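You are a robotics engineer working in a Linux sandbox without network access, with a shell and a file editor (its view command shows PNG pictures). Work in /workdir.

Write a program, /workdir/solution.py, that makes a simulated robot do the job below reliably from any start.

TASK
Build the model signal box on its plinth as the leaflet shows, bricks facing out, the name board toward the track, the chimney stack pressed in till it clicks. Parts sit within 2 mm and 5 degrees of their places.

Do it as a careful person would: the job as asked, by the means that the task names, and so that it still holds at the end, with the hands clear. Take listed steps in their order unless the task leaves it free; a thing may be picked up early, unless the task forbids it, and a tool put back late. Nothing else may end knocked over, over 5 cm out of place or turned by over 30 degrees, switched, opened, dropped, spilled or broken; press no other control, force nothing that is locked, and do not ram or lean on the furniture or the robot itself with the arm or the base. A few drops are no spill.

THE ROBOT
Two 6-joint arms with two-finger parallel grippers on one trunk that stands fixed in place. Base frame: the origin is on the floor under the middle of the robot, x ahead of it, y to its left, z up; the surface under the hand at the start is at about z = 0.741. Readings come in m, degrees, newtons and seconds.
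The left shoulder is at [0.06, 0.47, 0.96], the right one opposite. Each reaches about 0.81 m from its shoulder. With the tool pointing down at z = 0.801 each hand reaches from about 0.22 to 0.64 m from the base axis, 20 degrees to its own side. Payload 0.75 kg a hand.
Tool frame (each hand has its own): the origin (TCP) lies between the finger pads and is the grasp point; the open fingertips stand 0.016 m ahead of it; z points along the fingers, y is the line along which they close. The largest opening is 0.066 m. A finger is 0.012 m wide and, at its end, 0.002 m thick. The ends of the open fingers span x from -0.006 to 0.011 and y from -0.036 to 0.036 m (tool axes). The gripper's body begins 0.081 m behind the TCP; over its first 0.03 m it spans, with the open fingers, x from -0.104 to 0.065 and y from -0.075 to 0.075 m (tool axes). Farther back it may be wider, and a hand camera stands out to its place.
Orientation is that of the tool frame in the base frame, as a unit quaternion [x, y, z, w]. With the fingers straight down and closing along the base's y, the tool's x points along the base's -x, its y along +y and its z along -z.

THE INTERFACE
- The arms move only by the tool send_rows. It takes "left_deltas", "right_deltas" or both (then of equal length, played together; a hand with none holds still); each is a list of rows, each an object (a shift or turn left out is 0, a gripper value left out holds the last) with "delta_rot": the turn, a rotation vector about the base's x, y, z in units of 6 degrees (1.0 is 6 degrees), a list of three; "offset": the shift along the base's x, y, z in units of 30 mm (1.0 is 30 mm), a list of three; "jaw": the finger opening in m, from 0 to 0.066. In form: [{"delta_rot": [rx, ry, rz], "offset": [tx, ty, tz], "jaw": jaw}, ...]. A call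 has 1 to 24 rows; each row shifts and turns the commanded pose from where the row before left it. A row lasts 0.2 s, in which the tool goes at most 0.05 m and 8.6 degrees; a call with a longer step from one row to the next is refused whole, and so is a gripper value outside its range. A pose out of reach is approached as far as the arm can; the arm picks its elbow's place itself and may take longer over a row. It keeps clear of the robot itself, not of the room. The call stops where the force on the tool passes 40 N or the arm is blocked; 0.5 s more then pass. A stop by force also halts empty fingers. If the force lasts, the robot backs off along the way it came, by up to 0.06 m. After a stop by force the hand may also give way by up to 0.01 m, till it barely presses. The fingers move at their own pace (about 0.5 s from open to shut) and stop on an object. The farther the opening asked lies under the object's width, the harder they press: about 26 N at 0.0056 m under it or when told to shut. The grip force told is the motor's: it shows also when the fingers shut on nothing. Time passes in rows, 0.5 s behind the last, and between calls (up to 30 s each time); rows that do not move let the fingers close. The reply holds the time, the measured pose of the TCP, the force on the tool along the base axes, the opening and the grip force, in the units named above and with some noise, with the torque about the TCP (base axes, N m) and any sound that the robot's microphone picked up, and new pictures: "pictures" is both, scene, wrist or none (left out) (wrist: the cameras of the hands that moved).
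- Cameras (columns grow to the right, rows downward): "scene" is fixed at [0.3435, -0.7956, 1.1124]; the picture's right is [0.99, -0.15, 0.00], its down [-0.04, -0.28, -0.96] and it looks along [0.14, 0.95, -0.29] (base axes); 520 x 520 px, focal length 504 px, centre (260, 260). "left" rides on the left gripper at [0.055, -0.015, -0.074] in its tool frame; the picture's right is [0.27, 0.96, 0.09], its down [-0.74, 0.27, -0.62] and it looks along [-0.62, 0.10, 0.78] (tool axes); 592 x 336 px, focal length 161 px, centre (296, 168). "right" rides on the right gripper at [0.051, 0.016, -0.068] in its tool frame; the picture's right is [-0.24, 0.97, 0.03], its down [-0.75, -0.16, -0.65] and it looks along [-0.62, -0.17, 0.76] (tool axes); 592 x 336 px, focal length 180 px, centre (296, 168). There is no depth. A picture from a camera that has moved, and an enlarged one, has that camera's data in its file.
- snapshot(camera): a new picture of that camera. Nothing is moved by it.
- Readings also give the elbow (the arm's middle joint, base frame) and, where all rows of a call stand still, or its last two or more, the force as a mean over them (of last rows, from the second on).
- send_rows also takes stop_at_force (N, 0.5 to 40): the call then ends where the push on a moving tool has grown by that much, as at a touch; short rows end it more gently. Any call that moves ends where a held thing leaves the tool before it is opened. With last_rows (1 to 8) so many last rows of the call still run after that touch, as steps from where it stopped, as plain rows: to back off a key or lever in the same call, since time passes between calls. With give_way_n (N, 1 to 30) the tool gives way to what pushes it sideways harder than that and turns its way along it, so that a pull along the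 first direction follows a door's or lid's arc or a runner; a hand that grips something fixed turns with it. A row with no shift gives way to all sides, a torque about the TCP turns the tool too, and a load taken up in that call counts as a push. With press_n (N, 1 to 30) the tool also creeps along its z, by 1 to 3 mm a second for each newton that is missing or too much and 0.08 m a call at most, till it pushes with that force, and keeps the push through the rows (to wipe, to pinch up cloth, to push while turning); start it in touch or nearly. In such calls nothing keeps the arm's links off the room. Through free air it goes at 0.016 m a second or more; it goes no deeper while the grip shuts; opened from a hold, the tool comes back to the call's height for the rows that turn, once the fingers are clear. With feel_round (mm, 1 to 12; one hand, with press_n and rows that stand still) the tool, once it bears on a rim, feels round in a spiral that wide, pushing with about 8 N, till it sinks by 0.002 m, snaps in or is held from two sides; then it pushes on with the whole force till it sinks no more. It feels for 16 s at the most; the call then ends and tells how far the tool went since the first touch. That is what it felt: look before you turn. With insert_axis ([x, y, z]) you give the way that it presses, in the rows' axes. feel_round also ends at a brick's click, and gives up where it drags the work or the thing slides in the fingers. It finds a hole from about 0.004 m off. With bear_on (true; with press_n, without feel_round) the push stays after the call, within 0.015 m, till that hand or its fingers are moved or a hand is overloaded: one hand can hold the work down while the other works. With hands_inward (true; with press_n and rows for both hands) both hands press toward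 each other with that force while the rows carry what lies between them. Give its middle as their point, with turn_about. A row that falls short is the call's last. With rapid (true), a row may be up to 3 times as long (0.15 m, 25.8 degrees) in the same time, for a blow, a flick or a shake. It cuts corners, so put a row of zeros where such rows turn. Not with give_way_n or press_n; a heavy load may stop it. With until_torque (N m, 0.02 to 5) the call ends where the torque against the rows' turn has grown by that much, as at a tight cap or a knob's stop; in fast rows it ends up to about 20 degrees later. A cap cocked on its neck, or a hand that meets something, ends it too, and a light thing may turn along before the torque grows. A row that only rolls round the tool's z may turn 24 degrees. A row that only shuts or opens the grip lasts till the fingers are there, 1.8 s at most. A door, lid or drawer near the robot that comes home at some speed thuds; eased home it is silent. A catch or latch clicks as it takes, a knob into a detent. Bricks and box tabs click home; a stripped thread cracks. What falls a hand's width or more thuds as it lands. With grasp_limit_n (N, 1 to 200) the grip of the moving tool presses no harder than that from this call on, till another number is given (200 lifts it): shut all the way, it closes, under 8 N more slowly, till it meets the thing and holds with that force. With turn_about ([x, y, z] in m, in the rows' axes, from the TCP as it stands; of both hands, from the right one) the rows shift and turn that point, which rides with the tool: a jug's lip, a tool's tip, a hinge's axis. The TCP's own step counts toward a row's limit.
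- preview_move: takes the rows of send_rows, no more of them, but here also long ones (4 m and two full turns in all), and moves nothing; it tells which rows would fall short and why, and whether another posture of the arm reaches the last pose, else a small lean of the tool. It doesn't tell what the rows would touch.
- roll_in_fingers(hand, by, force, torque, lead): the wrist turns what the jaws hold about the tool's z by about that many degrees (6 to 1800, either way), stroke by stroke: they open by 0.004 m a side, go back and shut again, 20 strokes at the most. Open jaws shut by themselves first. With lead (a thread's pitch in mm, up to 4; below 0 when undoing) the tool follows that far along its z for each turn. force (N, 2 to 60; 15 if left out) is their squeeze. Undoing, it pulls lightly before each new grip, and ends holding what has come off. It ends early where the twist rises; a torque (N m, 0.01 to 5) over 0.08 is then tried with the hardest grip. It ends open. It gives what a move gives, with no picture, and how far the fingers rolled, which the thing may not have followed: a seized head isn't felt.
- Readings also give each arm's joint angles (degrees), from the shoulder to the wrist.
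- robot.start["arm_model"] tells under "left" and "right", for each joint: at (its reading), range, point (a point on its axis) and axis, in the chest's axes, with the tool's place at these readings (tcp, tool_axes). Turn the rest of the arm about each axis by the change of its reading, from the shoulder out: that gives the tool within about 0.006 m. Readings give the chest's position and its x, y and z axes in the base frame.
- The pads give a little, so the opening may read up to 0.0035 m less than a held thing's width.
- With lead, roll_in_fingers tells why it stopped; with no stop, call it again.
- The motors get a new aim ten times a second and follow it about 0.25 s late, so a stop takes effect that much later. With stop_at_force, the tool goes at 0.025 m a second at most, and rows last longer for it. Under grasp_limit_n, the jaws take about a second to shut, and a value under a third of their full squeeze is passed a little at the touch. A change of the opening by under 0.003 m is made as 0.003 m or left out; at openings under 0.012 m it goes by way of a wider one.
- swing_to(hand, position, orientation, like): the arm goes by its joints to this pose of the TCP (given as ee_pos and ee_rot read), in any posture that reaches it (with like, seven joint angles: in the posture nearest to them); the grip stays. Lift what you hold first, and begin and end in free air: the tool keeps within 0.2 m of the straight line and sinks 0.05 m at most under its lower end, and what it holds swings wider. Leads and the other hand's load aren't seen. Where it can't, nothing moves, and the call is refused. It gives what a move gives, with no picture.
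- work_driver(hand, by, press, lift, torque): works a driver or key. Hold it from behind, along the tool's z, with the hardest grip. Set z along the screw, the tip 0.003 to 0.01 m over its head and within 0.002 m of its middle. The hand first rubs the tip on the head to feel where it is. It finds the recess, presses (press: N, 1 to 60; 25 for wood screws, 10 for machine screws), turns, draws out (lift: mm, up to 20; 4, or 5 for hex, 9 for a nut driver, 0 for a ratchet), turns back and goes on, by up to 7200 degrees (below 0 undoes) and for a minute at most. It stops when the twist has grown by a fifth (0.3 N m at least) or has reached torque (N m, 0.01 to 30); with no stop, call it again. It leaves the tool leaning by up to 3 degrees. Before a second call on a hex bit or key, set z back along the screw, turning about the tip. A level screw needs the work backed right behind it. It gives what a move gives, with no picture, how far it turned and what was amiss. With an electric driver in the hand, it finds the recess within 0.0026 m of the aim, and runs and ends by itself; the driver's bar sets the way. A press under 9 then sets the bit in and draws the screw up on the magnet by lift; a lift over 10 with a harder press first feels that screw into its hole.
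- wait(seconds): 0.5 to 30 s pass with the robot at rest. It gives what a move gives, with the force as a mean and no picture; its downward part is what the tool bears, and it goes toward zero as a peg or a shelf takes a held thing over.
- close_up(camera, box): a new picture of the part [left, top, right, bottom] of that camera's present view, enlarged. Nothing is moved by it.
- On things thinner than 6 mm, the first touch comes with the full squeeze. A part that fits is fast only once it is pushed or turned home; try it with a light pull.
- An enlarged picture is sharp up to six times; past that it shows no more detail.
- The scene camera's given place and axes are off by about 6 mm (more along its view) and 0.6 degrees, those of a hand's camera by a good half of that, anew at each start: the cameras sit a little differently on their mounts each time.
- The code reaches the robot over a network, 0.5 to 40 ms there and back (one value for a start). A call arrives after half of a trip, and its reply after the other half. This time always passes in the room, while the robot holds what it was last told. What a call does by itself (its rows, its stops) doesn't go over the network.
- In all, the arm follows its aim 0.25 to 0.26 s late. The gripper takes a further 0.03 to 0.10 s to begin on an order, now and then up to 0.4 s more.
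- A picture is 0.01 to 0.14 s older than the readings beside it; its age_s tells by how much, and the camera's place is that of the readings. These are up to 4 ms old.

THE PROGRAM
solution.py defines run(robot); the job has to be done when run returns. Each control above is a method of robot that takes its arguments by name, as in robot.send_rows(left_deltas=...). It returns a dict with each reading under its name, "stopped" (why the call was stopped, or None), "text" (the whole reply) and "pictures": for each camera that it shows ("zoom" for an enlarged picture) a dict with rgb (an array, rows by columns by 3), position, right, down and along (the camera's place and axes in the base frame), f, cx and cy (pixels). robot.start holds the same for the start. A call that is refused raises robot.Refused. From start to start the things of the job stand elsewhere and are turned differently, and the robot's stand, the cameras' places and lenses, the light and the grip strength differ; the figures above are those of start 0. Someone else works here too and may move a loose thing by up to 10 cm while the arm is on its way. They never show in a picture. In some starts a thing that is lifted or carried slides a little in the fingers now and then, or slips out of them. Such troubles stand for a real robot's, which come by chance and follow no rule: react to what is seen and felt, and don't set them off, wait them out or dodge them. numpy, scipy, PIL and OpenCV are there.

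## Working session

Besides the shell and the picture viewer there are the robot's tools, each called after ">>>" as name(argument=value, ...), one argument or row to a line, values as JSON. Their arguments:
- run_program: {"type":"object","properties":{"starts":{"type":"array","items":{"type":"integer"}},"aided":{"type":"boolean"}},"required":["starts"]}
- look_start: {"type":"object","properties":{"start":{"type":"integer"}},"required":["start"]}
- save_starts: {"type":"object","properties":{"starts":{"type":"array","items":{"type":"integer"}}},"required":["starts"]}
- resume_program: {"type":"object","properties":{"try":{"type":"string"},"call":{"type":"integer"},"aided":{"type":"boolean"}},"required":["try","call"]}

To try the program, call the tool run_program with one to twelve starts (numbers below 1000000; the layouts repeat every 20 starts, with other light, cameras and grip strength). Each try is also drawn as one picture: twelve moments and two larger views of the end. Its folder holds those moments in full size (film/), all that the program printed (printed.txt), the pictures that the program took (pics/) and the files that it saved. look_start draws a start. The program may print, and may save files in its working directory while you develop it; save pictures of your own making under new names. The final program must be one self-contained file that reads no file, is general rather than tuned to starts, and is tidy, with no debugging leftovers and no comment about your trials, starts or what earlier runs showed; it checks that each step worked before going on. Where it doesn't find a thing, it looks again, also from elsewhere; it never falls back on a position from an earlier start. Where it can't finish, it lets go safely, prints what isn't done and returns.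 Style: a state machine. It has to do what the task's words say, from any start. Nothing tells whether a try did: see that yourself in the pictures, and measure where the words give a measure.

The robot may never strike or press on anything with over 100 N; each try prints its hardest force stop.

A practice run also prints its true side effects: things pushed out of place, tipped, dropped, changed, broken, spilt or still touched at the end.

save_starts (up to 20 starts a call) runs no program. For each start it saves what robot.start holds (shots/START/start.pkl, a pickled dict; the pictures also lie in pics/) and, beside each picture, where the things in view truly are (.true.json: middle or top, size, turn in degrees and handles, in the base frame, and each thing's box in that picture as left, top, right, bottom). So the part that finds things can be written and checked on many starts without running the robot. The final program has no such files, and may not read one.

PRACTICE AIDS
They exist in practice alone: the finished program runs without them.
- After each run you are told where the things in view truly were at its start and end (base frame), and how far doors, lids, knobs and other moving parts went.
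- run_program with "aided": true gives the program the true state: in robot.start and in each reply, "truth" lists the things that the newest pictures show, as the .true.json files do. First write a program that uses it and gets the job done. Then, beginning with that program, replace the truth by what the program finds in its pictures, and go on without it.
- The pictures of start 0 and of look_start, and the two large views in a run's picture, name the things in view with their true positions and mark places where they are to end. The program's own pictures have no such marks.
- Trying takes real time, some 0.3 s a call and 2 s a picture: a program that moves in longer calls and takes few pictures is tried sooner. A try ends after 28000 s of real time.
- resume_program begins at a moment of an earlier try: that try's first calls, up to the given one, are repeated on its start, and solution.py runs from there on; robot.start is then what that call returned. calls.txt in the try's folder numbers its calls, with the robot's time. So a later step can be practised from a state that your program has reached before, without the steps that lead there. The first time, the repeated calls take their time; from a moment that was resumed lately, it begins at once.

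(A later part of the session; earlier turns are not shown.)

```bash
cd /workdir && cat src/40_arm.py src/50_site.py
```

```text
# ---------------------------------------------------------------------------------------------
# The gripper, in the tool's axes, with the origin between the ends of the fingers
# ---------------------------------------------------------------------------------------------

WIDE_OPEN = 66.0


def finger_shape(side):
    def slab(outline, thickest):
        return Solid([(x, side * y, z) for x, z in outline
                      for y in (-0.102 * z, min(1.75 - 0.437 * z, thickest))], 'finger')

    ring = np.arange(16) * np.pi / 8
    return Shape([slab([(-4.95, 0), (4.95, 0), (15.55, -53), (-24.1, -53)], 25),
                  slab([(-24.1, -53), (15, -53), (15, -72), (-31, -72)], 24.5),
                  slab(zip(12.1 + 12.2 * np.cos(ring), -67.1 + 12.2 * np.sin(ring)), 24),
                  slab([(-23, -72), (17, -72), (17, -90), (-23, -90)], 27)], spacing=4)


FINGERS = {side: finger_shape(side) for side in (1, -1)}
CAMERA_OUTLINE = ((27, -100), (53, -82), (67, -96), (53, -110))
BRACKET_OUTLINE = ((-42, -155), (-42, -138), (-108, -110), (-126, -140), (-85, -160))
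HAND = Shape([box((-23, 22), 77, (-121, -90), 'finger'), box((-42, 18), 25, (-230, -112), 'finger'),
              Solid([(x, y, z) for x, z in CAMERA_OUTLINE for y in (-28, 28)], 'finger'),
              Solid([(x, y, z) for x, z in BRACKET_OUTLINE for y in (-22, 22)], 'finger')], spacing=9)
FINGER_POINTS = np.array([(x, y, z) for z in (0, -2, -5, -8, -12, -16, -21, -27, -34, -42, -53, -65, -78)
                          for x in np.linspace(-5 + 0.36 * z, 5 - (0.2 if z > -55 else 0.3) * z, 4)
                          for y in (-0.1 * z, min(1.75 - 0.44 * z, 26))])
HAND_POINTS = np.concatenate([HAND.points[:260], *HAND.lumps])


def finger_points(opening):
    """Points on both fingers; for an array of openings, one set for each."""
    one = FINGER_POINTS + np.multiply.outer(opening, Y / 2)[..., None, :]
    return np.concatenate([one, one * (1, -1, 1)], -2)


def fingers_at(tool, opening):
    return [Body(shape, tool @ shift(Y * side * opening / 2)) for side, shape in FINGERS.items()]


# ---------------------------------------------------------------------------------------------
# The arms
# ---------------------------------------------------------------------------------------------

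UPPER_ARM, FOREARM, WRIST_TO_TCP, CRANK = 305.85, 300.0, 199.7, np.radians(11.23)
TCP_TO_TIPS = shift((3.5, 0, 16))
TOOL_AXES = np.array([[0, 0, 1], [0, 1, 0], [-1, 0, 0.0]])
DOWN = pose(np.diag([-1.0, 1, -1]))
BEAM = Body(Shape([box((0, 180), (y, y + 118), (773, 833), 'finger') for y in range(-590, 590, 118)], 100), STILL)
JOINT_LOW, JOINT_HIGH = np.radians([[-120, -60, 26, -110, 10, -170], [120, 67, 165, 110, 121, 170]])
OVERRUN = np.radians([30, 2, 3, 40, 3, 3])                 # by how much the joints may pass those working ranges
SAG = np.radians([0, 0.17, 0.08, 0.8, 0.2, 0])             # of each joint, for a newton metre of load
PLAY = np.radians([0.15, 0.85, 0.3, 0.2, 0.15, 0.2])       # by how much friction holds a joint back
SMALLEST_STEP = np.radians([0.03, 0.04, 0.06, 0.08, 0.08, 0.15])


class Trouble(Exception):
    """A step did not come out as it should have."""


class Blocked(Trouble):
    """An arm was stopped on its way."""


def spin(axis, angles):
    """Rotation matrices about a coordinate axis."""
    R = np.zeros(np.shape(angles) + (3, 3))
    a, b = (axis + 1) % 3, (axis + 2) % 3
    R[..., axis, axis] = 1
    R[..., a, a] = R[..., b, b] = np.cos(angles)
    R[..., b, a], R[..., a, b] = np.sin(angles), -np.sin(angles)
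    return R


def camera_pose(picture):
    axes = np.array([picture['right'], picture['down'], picture['along']]).T
    return pose(Rotation.from_matrix(axes).as_matrix(), np.array(picture['position']) * 1000)


class Arm:
    """One arm. `errors` tells how its readings are off: for each joint an offset, a sag under the
    arm's weight and two terms that go round with it; last, a shift and turn of the fingers.
    `bias` is what pictures add to that for the place where the hand now is."""

    ERROR_SPREADS = np.array([[0.05] * 6, [0, 0.005, 0.005, 0.015, 0.015, 0], [0.004] * 6, [0.004] * 6,
                              [0.7, 0.5, 1.2, 0.004, 0.004, 0.004]])

    def __init__(self, robot, name):
        self.robot, self.name = robot, name
        self.side = 1 if name == 'left' else -1
        self.shoulder = np.array([60.0, 470 * self.side, 960])
        self.errors, self.bias = np.zeros_like(self.ERROR_SPREADS), STILL
        self.clicks = 0
        self._take(robot.start)
        self.command = self.forward(self.q - SAG * self.loads(self.q))
        picture = robot.start['pictures'][name]
        self.mount = inv(self.reading @ TCP_TO_TIPS) @ camera_pose(picture)
        self.f, self.size = picture['f'], np.array(picture['rgb'].shape[1::-1])
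        self.gaze = unit((0, -0.28 * self.size[1], self.f))
        self.home = np.radians([-10 * self.side, -28, 95, 0, 80, 0])

    # Kinematics; all of it takes arrays of postures or poses as well.

    def _links(self, q):
        waist = spin(2, q[..., 0])
        elbow = self.shoulder + (waist @ spin(1, q[..., 1] + CRANK))[..., 2] * UPPER_ARM
        forearm = waist @ spin(1, q[..., 1] + q[..., 2] - np.pi / 2) @ spin(0, q[..., 3])
        hand = forearm @ spin(1, q[..., 4]) @ spin(0, q[..., 5]) @ TOOL_AXES
        return waist, elbow, forearm, elbow + forearm[..., 0] * FOREARM, hand

    def forward(self, q):
        *_, wrist, hand = self._links(q)
        T = np.zeros(q.shape[:-1] + (4, 4))
        T[..., :3, :3], T[..., :3, 3], T[..., 3, 3] = hand, wrist + hand[..., 2] * WRIST_TO_TCP, 1
        return T

    def inverse(self, T):
        x, y, z = np.moveaxis(T[..., :3, 3] - T[..., :3, 2] * WRIST_TO_TCP - self.shoulder, -1, 0)
        far = np.clip(np.sqrt(x * x + y * y + z * z), 10, UPPER_ARM + FOREARM - 0.1)
        waist = np.arctan2(y, x)
        upper = np.arctan2(np.hypot(x, y), z) - np.arccos((UPPER_ARM ** 2 + far ** 2 - FOREARM ** 2) / (2 * UPPER_ARM * far))
        bend = np.arccos((far ** 2 - UPPER_ARM ** 2 - FOREARM ** 2) / (2 * UPPER_ARM * FOREARM))
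        M = spin(1, np.pi / 2 - upper - bend) @ spin(2, -waist) @ T[..., :3, :3] @ TOOL_AXES.T
        return np.stack([waist, upper - CRANK, bend + CRANK, np.arctan2(M[..., 1, 0], -M[..., 2, 0]),
                         np.arccos(np.clip(M[..., 0, 0], -1, 1)), np.arctan2(M[..., 0, 1], M[..., 0, 2])], -1)

    def loads(self, q):
        """Roughly the torques that the arm's weight puts on its joints, in newton metres."""
        waist, elbow, forearm, wrist, hand = self._links(q)
        weights = ((self.shoulder / 3 + elbow / 1.5, 7.8), (0.35 * elbow + 0.65 * wrist, 6.9),
                   (wrist + 95 * hand[..., 2], 7.4))
        hinges = ((self.shoulder, waist[..., 1], 0), (elbow, waist[..., 1], 1), (wrist, forearm[..., 0], 2),
                  (wrist, forearm[..., 1], 2))
        torques = np.zeros(q.shape)
        for joint, (point, axis, first) in enumerate(hinges, 1):
            lever = sum((centre - point) * newtons for centre, newtons in weights[first:]) / 1000
            torques[..., joint] = lever[..., 0] * axis[..., 1] - lever[..., 1] * axis[..., 0]
        return torques

    def _misreading(self, q):
        offset, sag, sine, cosine, _ = self.errors
        return offset + sag * self.loads(q) + sine * np.sin(q) + cosine * np.cos(q)

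    def tool_at(self, q):
        return self.bias @ self.forward(q + self._misreading(q)) @ TCP_TO_TIPS @ untwist(self.errors[-1])

    def camera_at(self, q):
        return self.tool_at(q) @ self.mount

    def posture(self, tool):
        """The joint readings at which the fingers truly are at this pose."""
        true = self.inverse(inv(self.bias) @ tool @ inv(TCP_TO_TIPS @ untwist(self.errors[-1])))
        return true - self._misreading(true - self._misreading(true))

    def leeway(self, tool):
        """By how many degrees the joints stay inside their working ranges at this pose."""
        q = self.posture(tool)
        return np.degrees(np.minimum(q - JOINT_LOW, JOINT_HIGH - q).min(-1))

    @property
    def tool(self):
        return self.tool_at(self.q)

    def beads(self, q):
        """The centres and radii of balls that cover the arm."""
        _, elbow, _, wrist, _ = self._links(q)
        links = np.r_[np.linspace(self.shoulder, elbow, 8), np.linspace(elbow, wrist, 8)]
        hand = apply(self.tool_at(q), np.r_[HAND_POINTS[::3], finger_points(self.opening)[::5]])
        return np.r_[links, hand], np.repeat([55, 12], [len(links), len(hand)])

    def clearance(self, other, postures):
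        """How near the arm comes to the other one in these postures."""
        theirs, their_radii = other.beads(other.q)
        return min((cdist(own, theirs) - radii[:, None] - their_radii).min() for own, radii in map(self.beads, postures))

    def sight_pose(self, target, orientation, distance):
        """The pose with that orientation from which the camera sees the target clear of the fingers."""
        tool = orientation.copy()
        tool[..., :3, 3] = target - tool[..., :3, :3] @ apply(self.mount, distance * self.gaze)
        return tool

    # Motion

    def _take(self, reply):
        self.reply = reply
        self.clicks += any(word in str(reply.get('heard')) for word in ('snap', 'click'))
        self.reading = pose(Rotation.from_quat(reply[self.name + '_ee_rot']).as_matrix(),
                            np.array(reply[self.name + '_ee_pos']) * 1000)
        self.q = self.inverse(self.reading)
        self.opening = reply[self.name + '_grip_width'] * 1000
        self.lift = reply[self.name + '_ft_force'][2]

    def _send(self, rows, **options):
        try:
            self._take(self.robot.send_rows(**{self.name + '_deltas': rows}, **options))
        except self.robot.Refused as refusal:
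            raise Trouble(f'the {self.name} arm refuses a move: {refusal}') from refusal
        if self.reply['stopped']:
            self.command = self.reading
            raise Blocked(f"the {self.name} arm stopped: {self.reply['stopped']}")

    @property
    def aim(self):
        """The posture that the motors are told to take."""
        return self.inverse(self.command)

    def drive(self, postures):
        """Gives the motors these postures as their aims, one for each row."""
        for first in range(0, len(postures), 24):
            poses = [self.command, *self.forward(np.array(postures[first:first + 24]))]
            self._send([{'offset': ((B[:3, 3] - A[:3, 3]) / 30).tolist(),
                         'delta_rot': (np.degrees(rotvec(B[:3, :3] @ A[:3, :3].T)) / 6).tolist()}
                        for A, B in zip(poses, poses[1:])])
            self.command = poses[-1]

    def ramp(self, start, end, pace=30.0):
        """Postures from one to another, with the tool going about `pace` from each to the next."""
        fine = self.forward(np.linspace(start, end, 21))
        rows = max(max(apart(a, b) / pace, angle(a, b) / (pace / 4)) for a, b in zip(fine, fine[1:])) * 20
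        return list(np.linspace(start, end, int(rows) + 2)[1:])

    def along(self, tools, q):
        """The postures that lead on from one through these poses, as nearly as the joints' ranges allow."""
        postures = np.unwrap([q, *self.posture(np.array(tools))], axis=0)[1:]
        return list(np.clip(postures, JOINT_LOW - OVERRUN, JOINT_HIGH + OVERRUN))

    def move(self, postures, pace=30.0, rest=1, learn=0.0):
        """Moves through these postures and rests at the last. The aims lead the joints by their sag and
        friction; in free air, a share of the error that is left is learnt for the next move."""
        q, aims = self.q, [self.aim]
        for goal in postures:
            lead = PLAY * np.clip((goal - q) / SMALLEST_STEP, -1, 1)
            first, last = (posture + lead - SAG * self.loads(posture) for posture in (q, goal))
            aims += self.ramp(aims[-1], first) + self.ramp(first, last, pace)
            q = goal
        self.drive(aims[1:] + aims[-1:] * rest)
        if np.abs(q - self.q).max() > 0.2:
            self.command = self.reading
            raise Blocked(f'the {self.name} arm did not get where it was sent')
        self.command = self.forward(aims[-1] - learn * np.clip(q - self.q, -0.03, 0.03))

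    def follow(self, tools, pace, **options):
        self.move(self.along(tools, self.q), pace, **options)

    def bear_down(self, hardest):
        """Pushes straight down on what the fingers touch, harder in steps up to that many newtons or till
        it clicks, and eases off again. Each joint's aim gets ahead by as much as the joint gives way."""
        start, levers = self.aim, (self.tool[2, 3] - self.tool_at(self.q + 1e-3 * np.eye(6))[:, 2, 3])
        clicks = self.clicks
        for newtons in range(4, hardest + 1, 4):
            if self.clicks == clicks:
                self.drive([start + SAG * levers * min(n, newtons) for n in range(newtons - 3, newtons + 3)])
                trace('press', newtons, self.tool[:3, 3], np.array(self.reply[self.name + '_ft_force']), self.clicks)
        self.drive(self.ramp(self.aim, start, 3))

    def grip(self, opening, force=200):
        self._send([{'jaw': float(np.clip(opening, 0, WIDE_OPEN)) / 1000}], grasp_limit_n=force)


# ---------------------------------------------------------------------------------------------
# What is known of the work place
# ---------------------------------------------------------------------------------------------

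class Relief:
    """A map of how high things stand, with a margin round each."""

    CELL, HALF = 1.0, 800

    def __init__(self, site, bodies):
        self.back = inv(site.T)
        x, y = np.meshgrid(*[np.arange(-self.HALF, self.HALF, dtype=np.float32)] * 2, sparse=True)
        low, high = site.board.shape.low, site.board.shape.high
        loose = apply(self.back, [body.middle for body in site.bodies()])
        behind = np.clip((y - max(high[1] + 55, loose[:, 1].max() + 40)) * 1.7, 0, 300)
        left, right = min(low[0], loose[:, 0].min()), max(high[0], loose[:, 0].max())
        beside = np.clip((np.maximum(left - x, x - right) - 70) * 1.5, 0, 70)
        self.heights = (np.maximum(behind, beside) + low[2]).astype(np.float32)
        for body in (BEAM, *bodies):
            for corners in body.shape.lumps:
                self._stamp(apply(self.back @ body.T, corners))
        self._widened = {}

    def _stamp(self, corners):
        low = np.clip(np.floor(corners.min(0)[:2]).astype(int), -self.HALF, self.HALF - 1)
        high = np.clip(np.ceil(corners.max(0)[:2]).astype(int), -self.HALF, self.HALF - 1) + 1
        x, y = np.meshgrid(np.arange(low[0], high[0]), np.arange(low[1], high[1]))
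        planes = ConvexHull(corners).equations
        level = -(x[..., None] * planes[:, 0] + y[..., None] * planes[:, 1] + planes[:, 3] - 0.4)
        roofs = planes[:, 2] > -1e-3
        top = (level[..., roofs] / np.maximum(planes[roofs, 2], 1e-3)).min(-1)
        bottom = (level[..., ~roofs] / planes[~roofs, 2]).max(-1)
        cells = y + self.HALF, x + self.HALF
        self.heights[cells] = np.maximum(self.heights[cells], np.where(top > bottom, top, -np.inf))

    def headroom(self, points, margin):
        """How far each point is above the highest thing within the margin round it."""
        if margin not in self._widened:
            disc = cv2.getStructuringElement(cv2.MORPH_ELLIPSE, (2 * margin + 1,) * 2)
            self._widened[margin] = cv2.dilate(self.heights, disc)
        local = apply(self.back, points)
        cells = np.clip(local[..., :2].round().astype(int) + self.HALF, 0, 2 * self.HALF - 1)
        return local[..., 2] - self._widened[margin][cells[..., 1], cells[..., 0]]


class Site:
    """The board's pose, the kit's scale, the plinth, and the parts that have been found."""

    def __init__(self):
        self.parts = {}
        self.built = []
        self.place(shift((400, 0, 750)) @ turn(Z, -90), 0.96)

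    def place(self, T, scale):
        self.T, self.scale = T, scale
        self.shapes = {name: full_size(name).scaled(scale) for name in (*GROUNDS, *PARTS)}
        self.table, self.board, self.racks, self.plinth = (Body(self.shapes[name], T) for name in GROUNDS)

    @property
    def building(self):
        return [self.plinth, *(self.parts[name] for name in self.built)]

    @property
    def storeys(self):
        """The seated parts that have seats for others."""
        return [name for name in self.built if any(part.parent == name for part in PARTS.values())]

    def stack(self, name):
        """A seated part and all that it carries."""
        return [self.parts[name], *(body for child in self.built if PARTS[child].parent == name
                                    for body in self.stack(child))]

    @property
    def ground_floor(self):
        """The corners of a box round the piers, the lower ones first."""
        corners = [(BOX_X + x, BOX_Y + y, z) for z in (0, 66) for x in (-60, 60) for y in (-32, 32)]
        return apply(self.plinth.T, np.multiply(corners, self.scale))

    def seat(self, name):
        """Where a part belongs, going by where the part that holds it is."""
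        part = PARTS[name]
        parent = self.parts[part.parent].T if part.parent in self.built else (
            self.seat(part.parent) if part.parent in PARTS else self.plinth.T)
        return parent @ pose(part.seat[:3, :3], part.seat[:3, 3] * self.scale)

    def bodies(self, but=None):
        return [self.board, self.plinth, *(body for name, body in self.parts.items() if name != but)]

    def relief(self, but=None):
        return Relief(self, self.bodies(but))


class Cameras:
    """Takes enlarged pictures, and finds from the plinth exactly where they were taken."""

    def __init__(self, robot, site, arms):
        self.robot, self.site, self.arms = robot, site, arms
        self.lenses = {name: (p['f'], np.array([p['cx'], p['cy']]), np.array(p['rgb'].shape[1::-1]))
                       for name, p in robot.start['pictures'].items()}
        self.scene_pose = camera_pose(robot.start['pictures']['scene'])

    def pose_of(self, name):
        return self.scene_pose if name == 'scene' else self.arms[name].camera_at(self.arms[name].q)

    def window(self, name, centre, zoom, T=None):
        """A view of the part of the camera's picture round that pixel."""
        size = self.lenses[name][2]
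        half = size / 2 / np.clip(zoom, 1, 6)
        centre = np.clip(centre, half, size - half)
        box_ = np.r_[centre - half, centre + half].round().astype(int).tolist()
        picture = self.robot.close_up(camera=name, box=box_)['pictures']['zoom']
        T = self.pose_of(name) if T is None else T
        blockers = [BEAM]
        for arm in self.arms.values():
            if arm.name == name:
                blockers += fingers_at(T @ inv(arm.mount), arm.opening)
            else:
                blockers += [Body(HAND, arm.tool), *fingers_at(arm.tool, arm.opening)]
        centre = np.array([picture['cx'], picture['cy']]) - 0.5
        view = View(name, np.asarray(picture['rgb']), picture['f'], centre, T, blockers)
        self.prepare(view)
        return view

    def prepare(self, view):
        view.mask([])
        view.balance([self.site.table, self.site.board, self.site.plinth])

    def whole(self, name):
        return self.window(name, self.lenses[name][1], 1)

    def close_on(self, name, points, T=None):
        """A view that just holds these points."""
        f, centre, size = self.lenses[name]
        q = apply(inv(self.pose_of(name) if T is None else T), points)
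        pixels = np.clip(q[:, :2] / np.maximum(q[:, 2:], 1) * f + centre, 0, size)
        low, high = pixels.min(0), pixels.max(0)
        return self.window(name, (low + high) / 2, (size / (high - low + 10)).min(), T)

    def home_in(self, view, reach, twist_reach, depths=(0,)):
        """Roughly corrects a view whose picture of the plinth may be that far off and turned."""
        site = self.site
        middle, step = site.plinth.middle, max(reach / 20, 3)
        ray = unit(middle - view.eye)
        starts = [shift(ray * depth) @ about(middle, turn(ray, degrees))
                  for degrees in range(-twist_reach, twist_reach + 1, 2) for depth in depths]
        found = scan([view], [site.board, site.plinth], starts, grid(facing(middle, ray), reach, step), 1.5 * step)
        view.move(inv(found[0][1]))
        self.prepare(view)

    def register(self, views, spread, reaches=(4, 3, 2)):
        """Corrects views taken from one place by the edges of the plinth and the board."""
        bodies = [self.site.plinth, self.site.board]
        fit = best_fit(nudges(self.site.T, 8), views, bodies, [], [Freedom(bodies, views[0].T, np.repeat(spread, 3))],
                       reaches)
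        for view in views:
            view.move(inv(fit.motion))
        return fit


class Calibration:
    """Estimates the plinth's pose, the kit's scale and the arms' errors from sightings of the plinth."""

    UNMODELLED = np.diag(np.r_[[0.3] * 3, [0.002] * 3] ** 2)

    def __init__(self, site, arms):
        self.site, self.arms = site, list(arms)
        self.start, self.start_scale = site.T, site.scale
        self.spreads = np.concatenate([[20, 20, 10, 0.03, 0.04], *[Arm.ERROR_SPREADS.ravel()] * len(self.arms)])
        self.x = np.zeros(len(self.spreads))
        self.sightings = {arm: [] for arm in self.arms}

    def add(self, arm, camera, information):
        seen = inv(self.site.T) @ camera
        seen[:3, 3] /= self.site.scale
        whiten = inv(np.linalg.cholesky(4 * inv(information) + self.UNMODELLED))
        self.sightings[arm].append((arm.q, seen, whiten))
        for _ in range(2):
            misfit = self._misfit(self.x)
            slopes = np.array([self._misfit(self.x + d) - misfit for d in np.eye(len(self.x)) * 1e-3]).T * 1e3
            weights = np.ones(len(misfit))
            for _ in range(6):
                normal = slopes.T * weights @ slopes + np.eye(len(self.x))
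                change = -np.linalg.solve(normal, slopes.T @ (weights * misfit) + self.x)
                left = np.square(misfit + slopes @ change).reshape(-1, 6).mean(1)
                weights = np.repeat(1 / (1 + left / 4), 6)
            self.x += change
        self.site.place(*self._unpack(self.x))

    def _unpack(self, x):
        values = x * self.spreads
        for arm, errors in zip(self.arms, values[5:].reshape(len(self.arms), -1, 6)):
            arm.errors = errors
        return self.start @ pose(rot(Z * values[3]), values[:3]), self.start_scale + values[4]

    def _misfit(self, x):
        T, scale = self._unpack(x)
        misfits = []
        for arm, sightings in self.sightings.items():
            if sightings:
                q, seen, whiten = (np.array(c) for c in zip(*sightings))
                seen[:, :3, 3] *= scale
                off = inv(arm.camera_at(q)) @ T @ seen
                misfits += list(np.einsum('nij,nj->ni', whiten, np.c_[off[:, :3, 3], rotvec(off[:, :3, :3])]))
        return np.concatenate(misfits)
```

```bash
cd /workdir && cat src/60_plan.py src/70_rig.py
```

```text
# ---------------------------------------------------------------------------------------------
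# Planning how to move a part
# ---------------------------------------------------------------------------------------------

@functools.cache
def resting_turns(name):
    """The orientations in which a part rests on a level top, the upright one first."""
    shape = full_size(name)
    planes, centre = ConvexHull(shape.corners).equations, shape.points.mean(0)
    turns = [STILL]
    for side in PARTS[name].rests:
        near = planes[planes[:, :3] @ unit(side) > 0.85]
        under = near[np.argmax((near[:, :3] @ centre + near[:, 3]) / (near[:, :3] @ unit(side)))]
        turns.append(pose(Rotation.align_vectors(-Z, under[:3] + 1e-6 * Y)[0].as_matrix()))
    return turns


def entry_pose(part, scale, corner, height=0.0):
    """A part's pose, in its seat's axes, with one corner of its foot dipped to that height above
    the seat's rim, a little inside the seat's own corner."""
    sides, slopes = np.array([*corner, 0]), np.radians(part.tilt) * corner
    tilt = rot([-slopes[1], slopes[0], 0])
    tilt = rot(Z * (np.radians(part.skew * corner[0] * corner[1]) - np.arctan2(tilt[1, 0], tilt[0, 0]))) @ tilt
    offset = Z * (part.depth * scale + height) + X * part.slant * max(height - 4, 0) - sides * (*part.inset, 0)
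    return shift(offset) @ about(sides * (*part.foot, 0) * scale, tilt)


@dataclasses.dataclass
class Plan:
    """How a hand takes a part."""

    cost: float
    arm: Arm
    width: float
    pick: np.ndarray     # the tool's pose as it takes the part
    opening: float       # of the fingers as they come round the part


@dataclasses.dataclass
class Way:
    """How a held part goes into its seat."""

    cost: float
    fold: np.ndarray     # which of its like turns it takes there
    corner: tuple        # the corner that goes in first
    shortfall: float     # how far above its seat it is let go


@dataclasses.dataclass
class Stopover:
    """Where a held part is put down, to be taken anew."""

    cost: float
    T: np.ndarray


@dataclasses.dataclass
class Meeting:
    """Where a held part is handed over, and how the other hand takes it."""

    cost: float
    T: np.ndarray
    taker: Plan


def cheapest(options):
    return min((option for option in options if option and option.cost < np.inf),
               key=lambda option: option.cost, default=None)


class Planner:
    """Finds the arms and grasps with which a part gets from where it lies into its seat."""

    GAPS = ((12, 0.0), (7, 0.4), (4, 1.5), (2.5, 3.5))   # room beside each open finger, and what it costs
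    CANTS = (0, 6, -6, 12, -12, 18, -18, 25, -25, 33, -33)
    RELEASE = 5.0                                        # by how much the fingers open to let go
    DETOUR = 3.0                                         # what any change of grasp costs
    FAIR = 6.0                                           # under this cost, no detour is looked for

    def __init__(self, site, arms, name):
        self.site, self.arms, self.name, self.part = site, list(arms), name, PARTS[name]
        self.shape = site.shapes[name]
        self.relief = site.relief(but=name)
        self.grasps, self.widths, self.costs = (np.array(c) for c in zip(*self._grasps()))

    def _grasps(self):
        scale = self.site.scale
        for kind, (axis, width, places) in enumerate(self.part.grips):
            inner = finger_points(width * scale + 2.4)
            for (rank, place), bite, sign, degrees in itertools.product(
                    enumerate(places), (6, 4, 2), (1, -1), np.arange(0, 360, 7.5)):
                along = rot(axis * np.radians(degrees)) @ (X if axis[2] else -Z)
                grasp = pose(np.array([np.cross(sign * axis, along), sign * axis, along]).T,
                             np.multiply(place, scale) + bite * along)
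                room = np.maximum((self.shape.high - self.shape.low) / 2 - 1.5, 3.5)
                within = (np.abs(grasp[:3, 3] - self.shape.middle) < room)[axis == 0].all()
                if within and self.shape.distance(apply(grasp, inner)).min() > 0:
                    yield grasp, width * scale, 0.1 * rank + 0.15 * (6 - bite) + 1.5 * (kind and self.part.folds == 1)

    @staticmethod
    def strain(arm, tools, slack=0):
        """What it costs the arm to work at these poses; infinite where it can't."""
        lean = np.degrees(np.arccos(np.clip(-tools[..., 2, 2], -1, 1)))
        cost = np.full(lean.shape, np.inf)
        near = lean < 78 + 6 * slack
        leeway = np.minimum(arm.leeway(tools[near]), arm.leeway(shift(Z * 50) @ tools[near]) + 4) + 2.5 * slack
        cost[near] = np.where(leeway > 0, (lean[near] / 40) ** 2 + 3 * np.exp(-leeway.clip(0) / 10), np.inf)
        return cost

    def crowding(self, tools, openings, slack=0):
        """What it costs to come down to these poses; infinite where the gripper would hit something."""
        hand, fingers = apply(tools, HAND_POINTS), apply(tools, finger_points(openings))
        cost = np.zeros(len(tools))
        for points, margin, height, price in ((hand, 8 - 4 * slack, 6 - 3 * slack, np.inf), (hand, 16, 20, 1),
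                                              (fingers, 1 - slack, -2 * slack, np.inf), (fingers, 3, 0, 1.5),
                                              (fingers, 8, 0, 0.5)):
            cost[self.relief.headroom(points, margin).min(-1) < height] += price
        return cost

    def touch(self, point):
        """The best arm and pose for putting the shut fingers on a point."""
        tools = shift(point) @ OUTLOOKS
        crowding = self.crowding(tools, np.zeros(len(tools))) + 2 * np.abs(tools[:, 2, 0])
        costs = np.array([self.strain(arm, tools) + crowding for arm in self.arms])
        arm, k = np.unravel_index(costs.argmin(), costs.shape)
        return self.arms[arm], tools[k]

    def _canted(self, T, k, cant, openings):
        """The grasps with the tool leaning sideways and raised clear of the ground, and what that costs;
        infinite where the fingers then miss the part."""
        tools = T @ self.grasps[k] @ turn(X, cant)
        tips = apply(tools, finger_points(openings)[:, np.tile(FINGER_POINTS[:, 2] > -15, 2)])
        rise = np.clip(0.3 - self.relief.headroom(tips, 1).min(1), 0, 4 + abs(cant) / 2)
        tools[:, 2, 3] += rise
        costs = abs(cant) / 5 + rise / 3
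        for side in (1, -1):
            pads = list(itertools.product((-4, 0, 4), (-side, -3 * side, -6 * side), (-2, -2 - abs(cant) / 3)))
            pads = apply(inv(T) @ tools, pads + np.multiply.outer(self.widths[k], side * Y / 2)[:, None])
            costs[(self.shape.distance(pads.reshape(-1, 3)).reshape(len(k), -1) > 0).all(1) & (costs > 0)] = np.inf
        return tools, costs

    def picking(self, arm, T, before, cants=(0,)):
        """Adds to the costs of the grasps that of taking or leaving the part at a pose. Also gives,
        for each grasp, the tool's pose there and the opening of the fingers."""
        level = T @ self.grasps
        costs, tools, openings = np.full(len(level), np.inf), level.copy(), np.zeros(len(level))
        for cant in cants:
            k = np.flatnonzero((before + abs(cant) / 5 < costs) & (np.abs(level[:, 2, 1]) < 0.6))
            base = before[k] + self.strain(arm, level[k] @ turn(X, cant)) + 3 * np.abs(level[k, 2, 1])
            for gap, price in self.GAPS:
                k, base = k[base + price < costs[k]], base[base + price < costs[k]]
                if len(k):
                    opening = np.minimum(self.widths[k] + 2 * gap, WIDE_OPEN)
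                    canted, extra = self._canted(T, k, cant, opening)
                    total = base + price + extra + self.crowding(canted, opening)
                    wins = total < costs[k]
                    costs[k[wins]], tools[k[wins]], openings[k[wins]] = total[wins], canted[wins], opening[wins]
        return costs, tools, openings

    def _seating(self, arm, grasps, widths, slack=0):
        """For each fold and first corner, the costs and shortfalls of going in with these grasps."""
        seat, part = self.site.seat(self.name), self.part
        shortfalls = np.linspace(0, part.early, 4)
        for fold in (turn(Z, 360 * k / part.folds) for k in range(part.folds)):
            home = seat @ fold @ grasps
            strain = self.strain(arm, home, slack)
            k = np.flatnonzero(np.isfinite(strain))
            ends = np.zeros((len(shortfalls), len(grasps)))
            for end, short in zip(ends, shortfalls):
                end[k] = self.crowding(shift(Z * short) @ home[k], widths[k] + self.RELEASE, slack) + short / part.early
            for corner in part.corners:
                tools = seat @ entry_pose(part, self.site.scale, corner) @ fold @ grasps[k]
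                costs = strain / 2 + ends.min(0)
                costs[k] += (self.strain(arm, tools, slack) + self.crowding(tools, widths[k], slack)) / 2
                yield costs, fold, corner, shortfalls[ends.argmin(0)]

    def seatings(self):
        """For each arm, what it costs to seat the part with each grasp."""
        return {arm: self.costs + np.min([costs for costs, *_ in self._seating(arm, self.grasps, self.widths)], 0)
                for arm in self.arms}

    def free_poses(self):
        """Poses in which the part could be left on the bare board."""
        dice, board, rests = np.random.default_rng(0), self.site.board, resting_turns(self.name)
        poses = dice.choice(rests[:1] * len(rests) + rests[1:], 12000) @ shift(-self.shape.middle)
        poses[:, :3] = spin(2, dice.uniform(0, 2 * np.pi, len(poses))) @ poses[:, :3]
        poses[:, :2, 3] += dice.uniform(board.shape.low[:2] + 24, board.shape.high[:2] - 18, (len(poses), 2))
        poses[:, 2, 3] -= apply(poses, self.shape.corners)[..., 2].min(1)
        shadows = apply(board.T, apply(poses, np.r_[self.shape.corners, self.shape.points[:60]]) * (1, 1, 0))
        return board.T @ poses[self.relief.headroom(shadows, 8).min(1) > -1][:300]

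    def prospects(self):
        """What it costs to get the part seated, with stopovers if need be: from each arm's grasps, and from
        each of the free poses."""
        leaving = {arm: np.array([self.picking(arm, T, 0 * self.costs)[0] for T in self.free_poses]) for arm in self.arms}
        ahead = self.seatings
        for _ in range(4):
            resting = self.DETOUR + np.min([(leaving[arm] + ahead[arm]).min(1) for arm in self.arms], 0)
            ahead = {arm: np.minimum(ahead[arm], self.costs + (leaving[arm].T + resting).min(1)) for arm in self.arms}
        return ahead, resting

    def _picks(self, T, ahead, cants):
        """The ways to take the part at a pose, the best first, given what each grasp costs from there on."""
        plans = []
        for arm in self.arms:
            costs, tools, openings = self.picking(arm, T, ahead[arm], cants)
            plans += [Plan(costs[k], arm, self.widths[k], tools[k], openings[k]) for k in np.flatnonzero(costs < np.inf)]
        return sorted(plans, key=lambda plan: plan.cost)

    def plan(self, T):
        """The best way to take the part at a pose."""
        plans = self._picks(T, self.seatings, (0,))
        if not plans or plans[0].cost > self.FAIR:
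            plans = self._picks(T, self.prospects[0], self.CANTS)
        if not plans or plans[0].cost > 3 * self.FAIR:
            for plan in self._picks(T, dict.fromkeys(self.arms, self.costs), self.CANTS)[:120:4]:
                if meeting := self.meeting(plan.arm, inv(T) @ plan.pick, plan.width):
                    plans.append(dataclasses.replace(plan, cost=plan.cost + meeting.cost))
        return cheapest(plans)

    # What can be done with the part once an arm has it in a grasp of some width

    def ways(self, arm, grasp, width):
        """The ways in which it can be seated, the best first."""
        for slack in (0, 1):
            ways = [Way(costs[0] + 2 * slack, fold, corner, shortfalls[0])
                    for costs, fold, corner, shortfalls in self._seating(arm, grasp[None], np.array([width]), slack)]
            if best := cheapest(ways):
                return sorted((way for way in ways if way.cost < best.cost + 1 and way.fold is best.fold),
                              key=lambda way: way.cost)
        return []

    def stopover(self, arm, grasp, width):
        tools = self.free_poses @ grasp
        costs = np.min([self.strain(arm, tools, slack) + 3 * slack
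                        + self.crowding(tools, np.full(len(tools), width + self.RELEASE), slack) for slack in (0, 1)], 0)
        return cheapest(map(Stopover, costs + np.minimum(self.prospects[1], 100), self.free_poses))

    def meeting(self, arm, grasp, width):
        taker, = set(self.arms) - {arm}
        ahead, openings = self.prospects[0][taker], np.minimum(self.widths + 22, WIDE_OPEN)
        k = np.flatnonzero((ahead < np.inf) & (self.grasps[:, :3, 2] @ grasp[:3, 2] < 0.3))
        for points, gap in ((finger_points(self.widths), 6), (finger_points(openings), 6),
                            (np.tile(HAND_POINTS, (len(openings), 1, 1)), 20)):
            for body in (Body(HAND, grasp), *fingers_at(grasp, width), *fingers_at(grasp, width + 12)):
                spread = apply(self.grasps[k], points[k])
                k = k[body.distance(spread.reshape(-1, 3)).reshape(spread.shape[:2]).min(1) > gap]
        poses = OUTLOOKS @ inv(grasp)
        poses[:, :3, 3] = self.site.board.middle + Z * 150 - poses[:, :3, :3] @ self.shape.middle
        giving, meetings = self.strain(arm, poses @ grasp) + 2 * self.DETOUR, []
        for cost, T in zip(giving[giving < np.inf], poses[giving < np.inf]) if len(k) else ():
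            costs = cost + ahead[k] + self.strain(taker, T @ self.grasps[k])
            best = k[costs.argmin()]
            meetings.append(Meeting(costs.min(), T, Plan(0, taker, self.widths[best], T @ self.grasps[best], openings[best])))
        return cheapest(meetings)


# ---------------------------------------------------------------------------------------------
# Moving about and looking
# ---------------------------------------------------------------------------------------------

OUTLOOKS = np.array([turn(X, sideways) @ turn(Y, forward) @ turn(Z, roll) @ DOWN for roll in range(0, 360, 20)
                     for sideways in range(-45, 46, 15) for forward in range(-75, 46, 15)])


@dataclasses.dataclass
class Load:
    """A part in the fingers."""

    arm: Arm
    name: str
    shape: Shape
    width: float
    grip: np.ndarray         # its pose in the tool's axes
    awkward: bool = False    # it would not go into its seat from this grip

    @property
    def body(self):
        return Body(self.shape, self.arm.tool @ self.grip)

    @property
    def held(self):
        return self.arm.opening > min(self.width / 2, 5)

    def tool_for(self, T):
        return T @ inv(self.grip)


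class Rig:
    """Both arms and the cameras."""

    LOOSE_HEIGHT = 62    # no loose part stands higher than this
    NEAREST = 110        # the hands stay this far ahead of the robot's middle

    def __init__(self, robot, site):
        self.site = site
        self.arms = {name: Arm(robot, name) for name in ('left', 'right')}
        self.cameras = Cameras(robot, site, self.arms)
        self.calibration, self.calibrated = None, False
        self.load = None
        self.watcher = None

    def bulk(self, arm):
        """Points on the gripper and on what it holds, in the tool's axes."""
        points = [HAND_POINTS, finger_points(arm.opening)]
        if self.load and self.load.arm is arm:
            points.append(apply(self.load.grip, np.r_[self.load.shape.corners, self.load.shape.points[:60]]))
        return np.concatenate(points)

    def other(self, arm):
        return self.arms['left' if arm.name == 'right' else 'right']

    def travel(self, arm, tool):
        """Goes from one pose in free air to another, with the other arm out of the way."""
        self.park(self.other(arm))
        self.cross(arm, tool)

    def park(self, arm):
        """Takes an arm out of the way; one that only watches goes first."""
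        watcher, self.watcher = self.watcher, None
        for leaving in filter(None, (watcher, arm)):
            if np.abs(leaving.q - leaving.home).max() > 0.15:
                self.cross(leaving, leaving.tool_at(leaving.home))

    def park_all(self):
        for arm in sorted(self.arms.values(), key=lambda arm: -arm.tool[2, 3]):
            self.park(arm)

    def cross(self, arm, end):
        """Goes up, across and down."""
        arm.bias = STILL
        start, points, relief = arm.tool, self.bulk(arm), self.site.relief()
        near = apart(start, end) < 80 and angle(start, end) < 25
        lows = [apply(T, points)[:, 2].min() - self.site.T[2, 3] for T in (start, end)]
        for height in (min(lows) if near else self.LOOSE_HEIGHT + 30) + np.arange(0, 320, 20):
            rises = np.maximum(height - np.array(lows), 0)
            up, down = (arm.along(between(T, shift(Z * rise) @ T, int(rise / 40) + 1), arm.posture(T))
                        for T, rise in zip((start, end), rises))
            swept = apply(arm.tool_at(np.linspace(up[-1], down[-1], 40)), points)
            if near and relief.headroom(swept, 8).min() > 10:
                break
            if relief.headroom(swept, 25).min() > 25 and swept[..., 2].min() > self.site.T[2, 3] + self.LOOSE_HEIGHT + 20:
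                break
        arm.move([*up, up[-1], down[-1], *down[::-1], *arm.along([end], down[0])])

    def room_at(self, arm, tool, relief):
        return arm.leeway(tool) > 1 and relief.headroom(apply(tool, self.bulk(arm)), 16).min() > 20

    def _vantages(self, arms, target, direction, distance, past=()):
        """Arms and poses from which the target can be seen past some bodies, from about that direction."""
        relief, options = self.site.relief(), []
        for arm, farther in itertools.product(arms, (0, 50, 110)):
            tools = arm.sight_pose(target, OUTLOOKS, distance + farther)
            tools = tools[arm.leeway(tools) > 6]
            off = np.arccos(np.clip(unit((tools @ arm.mount)[:, :3, 3] - target) @ unit(direction), -1, 1))
            costs = off + 0.08 * np.linalg.norm(arm.posture(tools) - arm.q, axis=1) + farther / 500
            options += zip(costs, itertools.repeat(arm), tools)
        for _, arm, tool in sorted(options, key=lambda option: option[0]):
            bulk, eye = apply(tool, self.bulk(arm)), (tool @ arm.mount)[:3, 3]
            if (bulk[:, 2].min() > self.site.T[2, 3] + self.LOOSE_HEIGHT + 20 and bulk[:, 0].min() > self.NEAREST
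                    and self.room_at(arm, tool, relief)
                    and not any(body.hides(target[None], eye)[0] for body in (BEAM, *past))):
                yield arm, tool

    def look_at(self, points, direction, distance, past):
        """A view of these points from one of the hands."""
        for arm, tool in self._vantages(self.arms.values(), points.mean(0), direction, distance, past):
            self.travel(arm, tool)
            return self.cameras.close_on(arm.name, points)
        raise Trouble('no hand can get a look there')

    def post_watcher(self, worker, points):
        """Has the idle hand look at the points that the other is about to come down to, from across the
        scene camera's line of sight."""
        across = unit(np.cross(Z, self.cameras.scene_pose[:3, 3] - points[0]))
        direction = unit(-across * np.sign(across[0]) - self.site.T[:3, 1]) + 0.5 * Z
        hand = [Body(HAND, shift(-Z * lower) @ worker.tool) for lower in (15, 40)]
        for arm, tool in self._vantages([self.other(worker)], points.mean(0), direction, 260):
            if max(body.hides(points, (tool @ arm.mount)[:3, 3]).mean() for body in hand) < 0.3 \
                    and arm.clearance(worker, np.linspace(arm.q, arm.posture(tool), 10)) > 55:
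                self.watcher = arm
                trace('watcher', np.degrees(arm.posture(tool)), apply(inv(self.site.T), (tool @ arm.mount)[:3, 3]))
                return self.cross(arm, tool)

    # Calibration

    def calibrate(self):
        self.park_all()
        self._spot_plinth()
        self.calibration = Calibration(self.site, self.arms.values())
        for arm in self.arms.values():
            self._fit_fingers(arm)
            for orientation, distance in self._stations(arm, 12):
                self.travel(arm, arm.sight_pose(self.site.plinth.middle, orientation, distance))
                self.sight_plinth(arm)
            if len(self.calibration.sightings[arm]) < 6:
                raise Trouble(f'the {arm.name} camera does not find the plinth')
            self.park(arm)
        self._register_scene()
        self.calibrated = True

    def _spot_plinth(self):
        site = self.site
        view = self.cameras.whole('scene')
        for reach, step, yaws, heights in ((240, 12, range(-30, 31, 4), (0,)), (24, 4, range(-4, 5), (-16, 0, 16))):
            found = scan([view], [site.board, site.plinth], grid(site.T, 0, 1, yaws, heights), grid(site.T, reach, step), step)
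            site.place(found[0][1] @ site.T, site.scale)
            self.cameras.prepare(view)
        bodies = [site.board, site.plinth]
        T = Fit([view], bodies, [], [Freedom(bodies, site.T, (20, 20, 20, 1, 1, 3))], (6, 4, 3, 2)).motion @ site.T
        site.place(shift(T[:3, 3]) @ turn(Z, np.degrees(np.arctan2(T[1, 0], T[0, 0]))), site.scale)

    def _fit_fingers(self, arm):
        """Finds how the hand's camera truly sits against the fingers."""
        best, mount = 0, arm.mount
        tips = list(itertools.product((-12, 10), (-40, 40), (-16, 8)))
        for opening, place in ((48, (0, 230, 170)), (42, (-130, 330, 190)), (52, (-80, 150, 200))):
            self.travel(arm, shift(self.site.T[:3, 3] + np.multiply(place, (1, arm.side, 1))) @ DOWN)
            arm.grip(opening)
            view = self.cameras.close_on(arm.name, apply(arm.tool, tips))
            fingers, view.blockers = fingers_at(arm.tool, arm.opening), []
            view.mask([])
            found = scan([view], fingers, grid(view.T, 0, 1, lifts=range(-10, 11, 2)), grid(view.T, 12, 1), 1.5)
            fit = best_fit([motion for _, motion in found], [view], fingers, [],
                           [Freedom(fingers, view.T, np.repeat((6, 0.3), 3))], (8, 6, 4, 3, 2, 2))
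            show('fingers', [view], [finger.moved(fit.motion) for finger in fingers])
            trace('fingers', fit.share, tw(inv(arm.mount) @ inv(fit.motion @ arm.tool) @ view.T))
            if fit.share > best:
                best, mount = fit.share, inv(fit.motion @ arm.tool) @ view.T
            if best > 0.8:
                break
        arm.mount = mount
        arm.grip(WIDE_OPEN)

    def _stations(self, arm, count):
        """Orientations and distances, all different, from which the arm can look at the plinth."""
        dice, relief, stations = np.random.default_rng(0), self.site.relief(), []
        while len(stations) < count:
            heading, lean, roll, distance = dice.uniform((0, 0, 0, 190), (360, 55, 360, 300))
            orientation = turn(Z, heading) @ turn(X, lean) @ turn(Z, roll) @ DOWN
            tool = arm.sight_pose(self.site.plinth.middle, orientation, distance)
            if arm.leeway(tool) > 10 and relief.headroom(apply(tool, self.bulk(arm)), 25).min() > 60 \
                    and tool[2, 3] > self.site.T[2, 3] + self.LOOSE_HEIGHT + 60:
                stations.append((arm.posture(tool)[5], orientation, distance))
        return [station[1:] for station in sorted(stations, key=lambda station: station[0])]

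    def sight_plinth(self, arm):
        site, cameras = self.site, self.cameras
        known = len(self.calibration.sightings[arm])
        wide = cameras.whole(arm.name)
        if known < 4:
            cameras.home_in(wide, *((30, 4) if known else (60, 8, (-20, 0, 20))))
        cameras.register([wide], (10, 2))
        close = cameras.close_on(arm.name, apply(site.T, site.plinth.shape.corners), wide.T)
        fit = cameras.register([wide, close], (10, 2), (5, 4, 3, 2))
        trace('sight', fit.share, tw(inv(arm.camera_at(arm.q)) @ wide.T))
        if fit.share > 0.76:
            self.calibration.add(arm, wide.T, fit.information)

    def _register_scene(self):
        site, cameras = self.site, self.cameras
        wide = cameras.whole('scene')
        cameras.home_in(wide, 40, 2, (-25, 0, 25))
        cameras.register([wide], (20, 2), (6, 4, 3, 2))
        close = cameras.close_on('scene', apply(site.T, site.plinth.shape.corners), wide.T)
        fit = cameras.register([wide, close], (20, 2))
        trace('scene', fit.share, tw(inv(cameras.scene_pose) @ wide.T))
        cameras.scene_pose = wide.T
```

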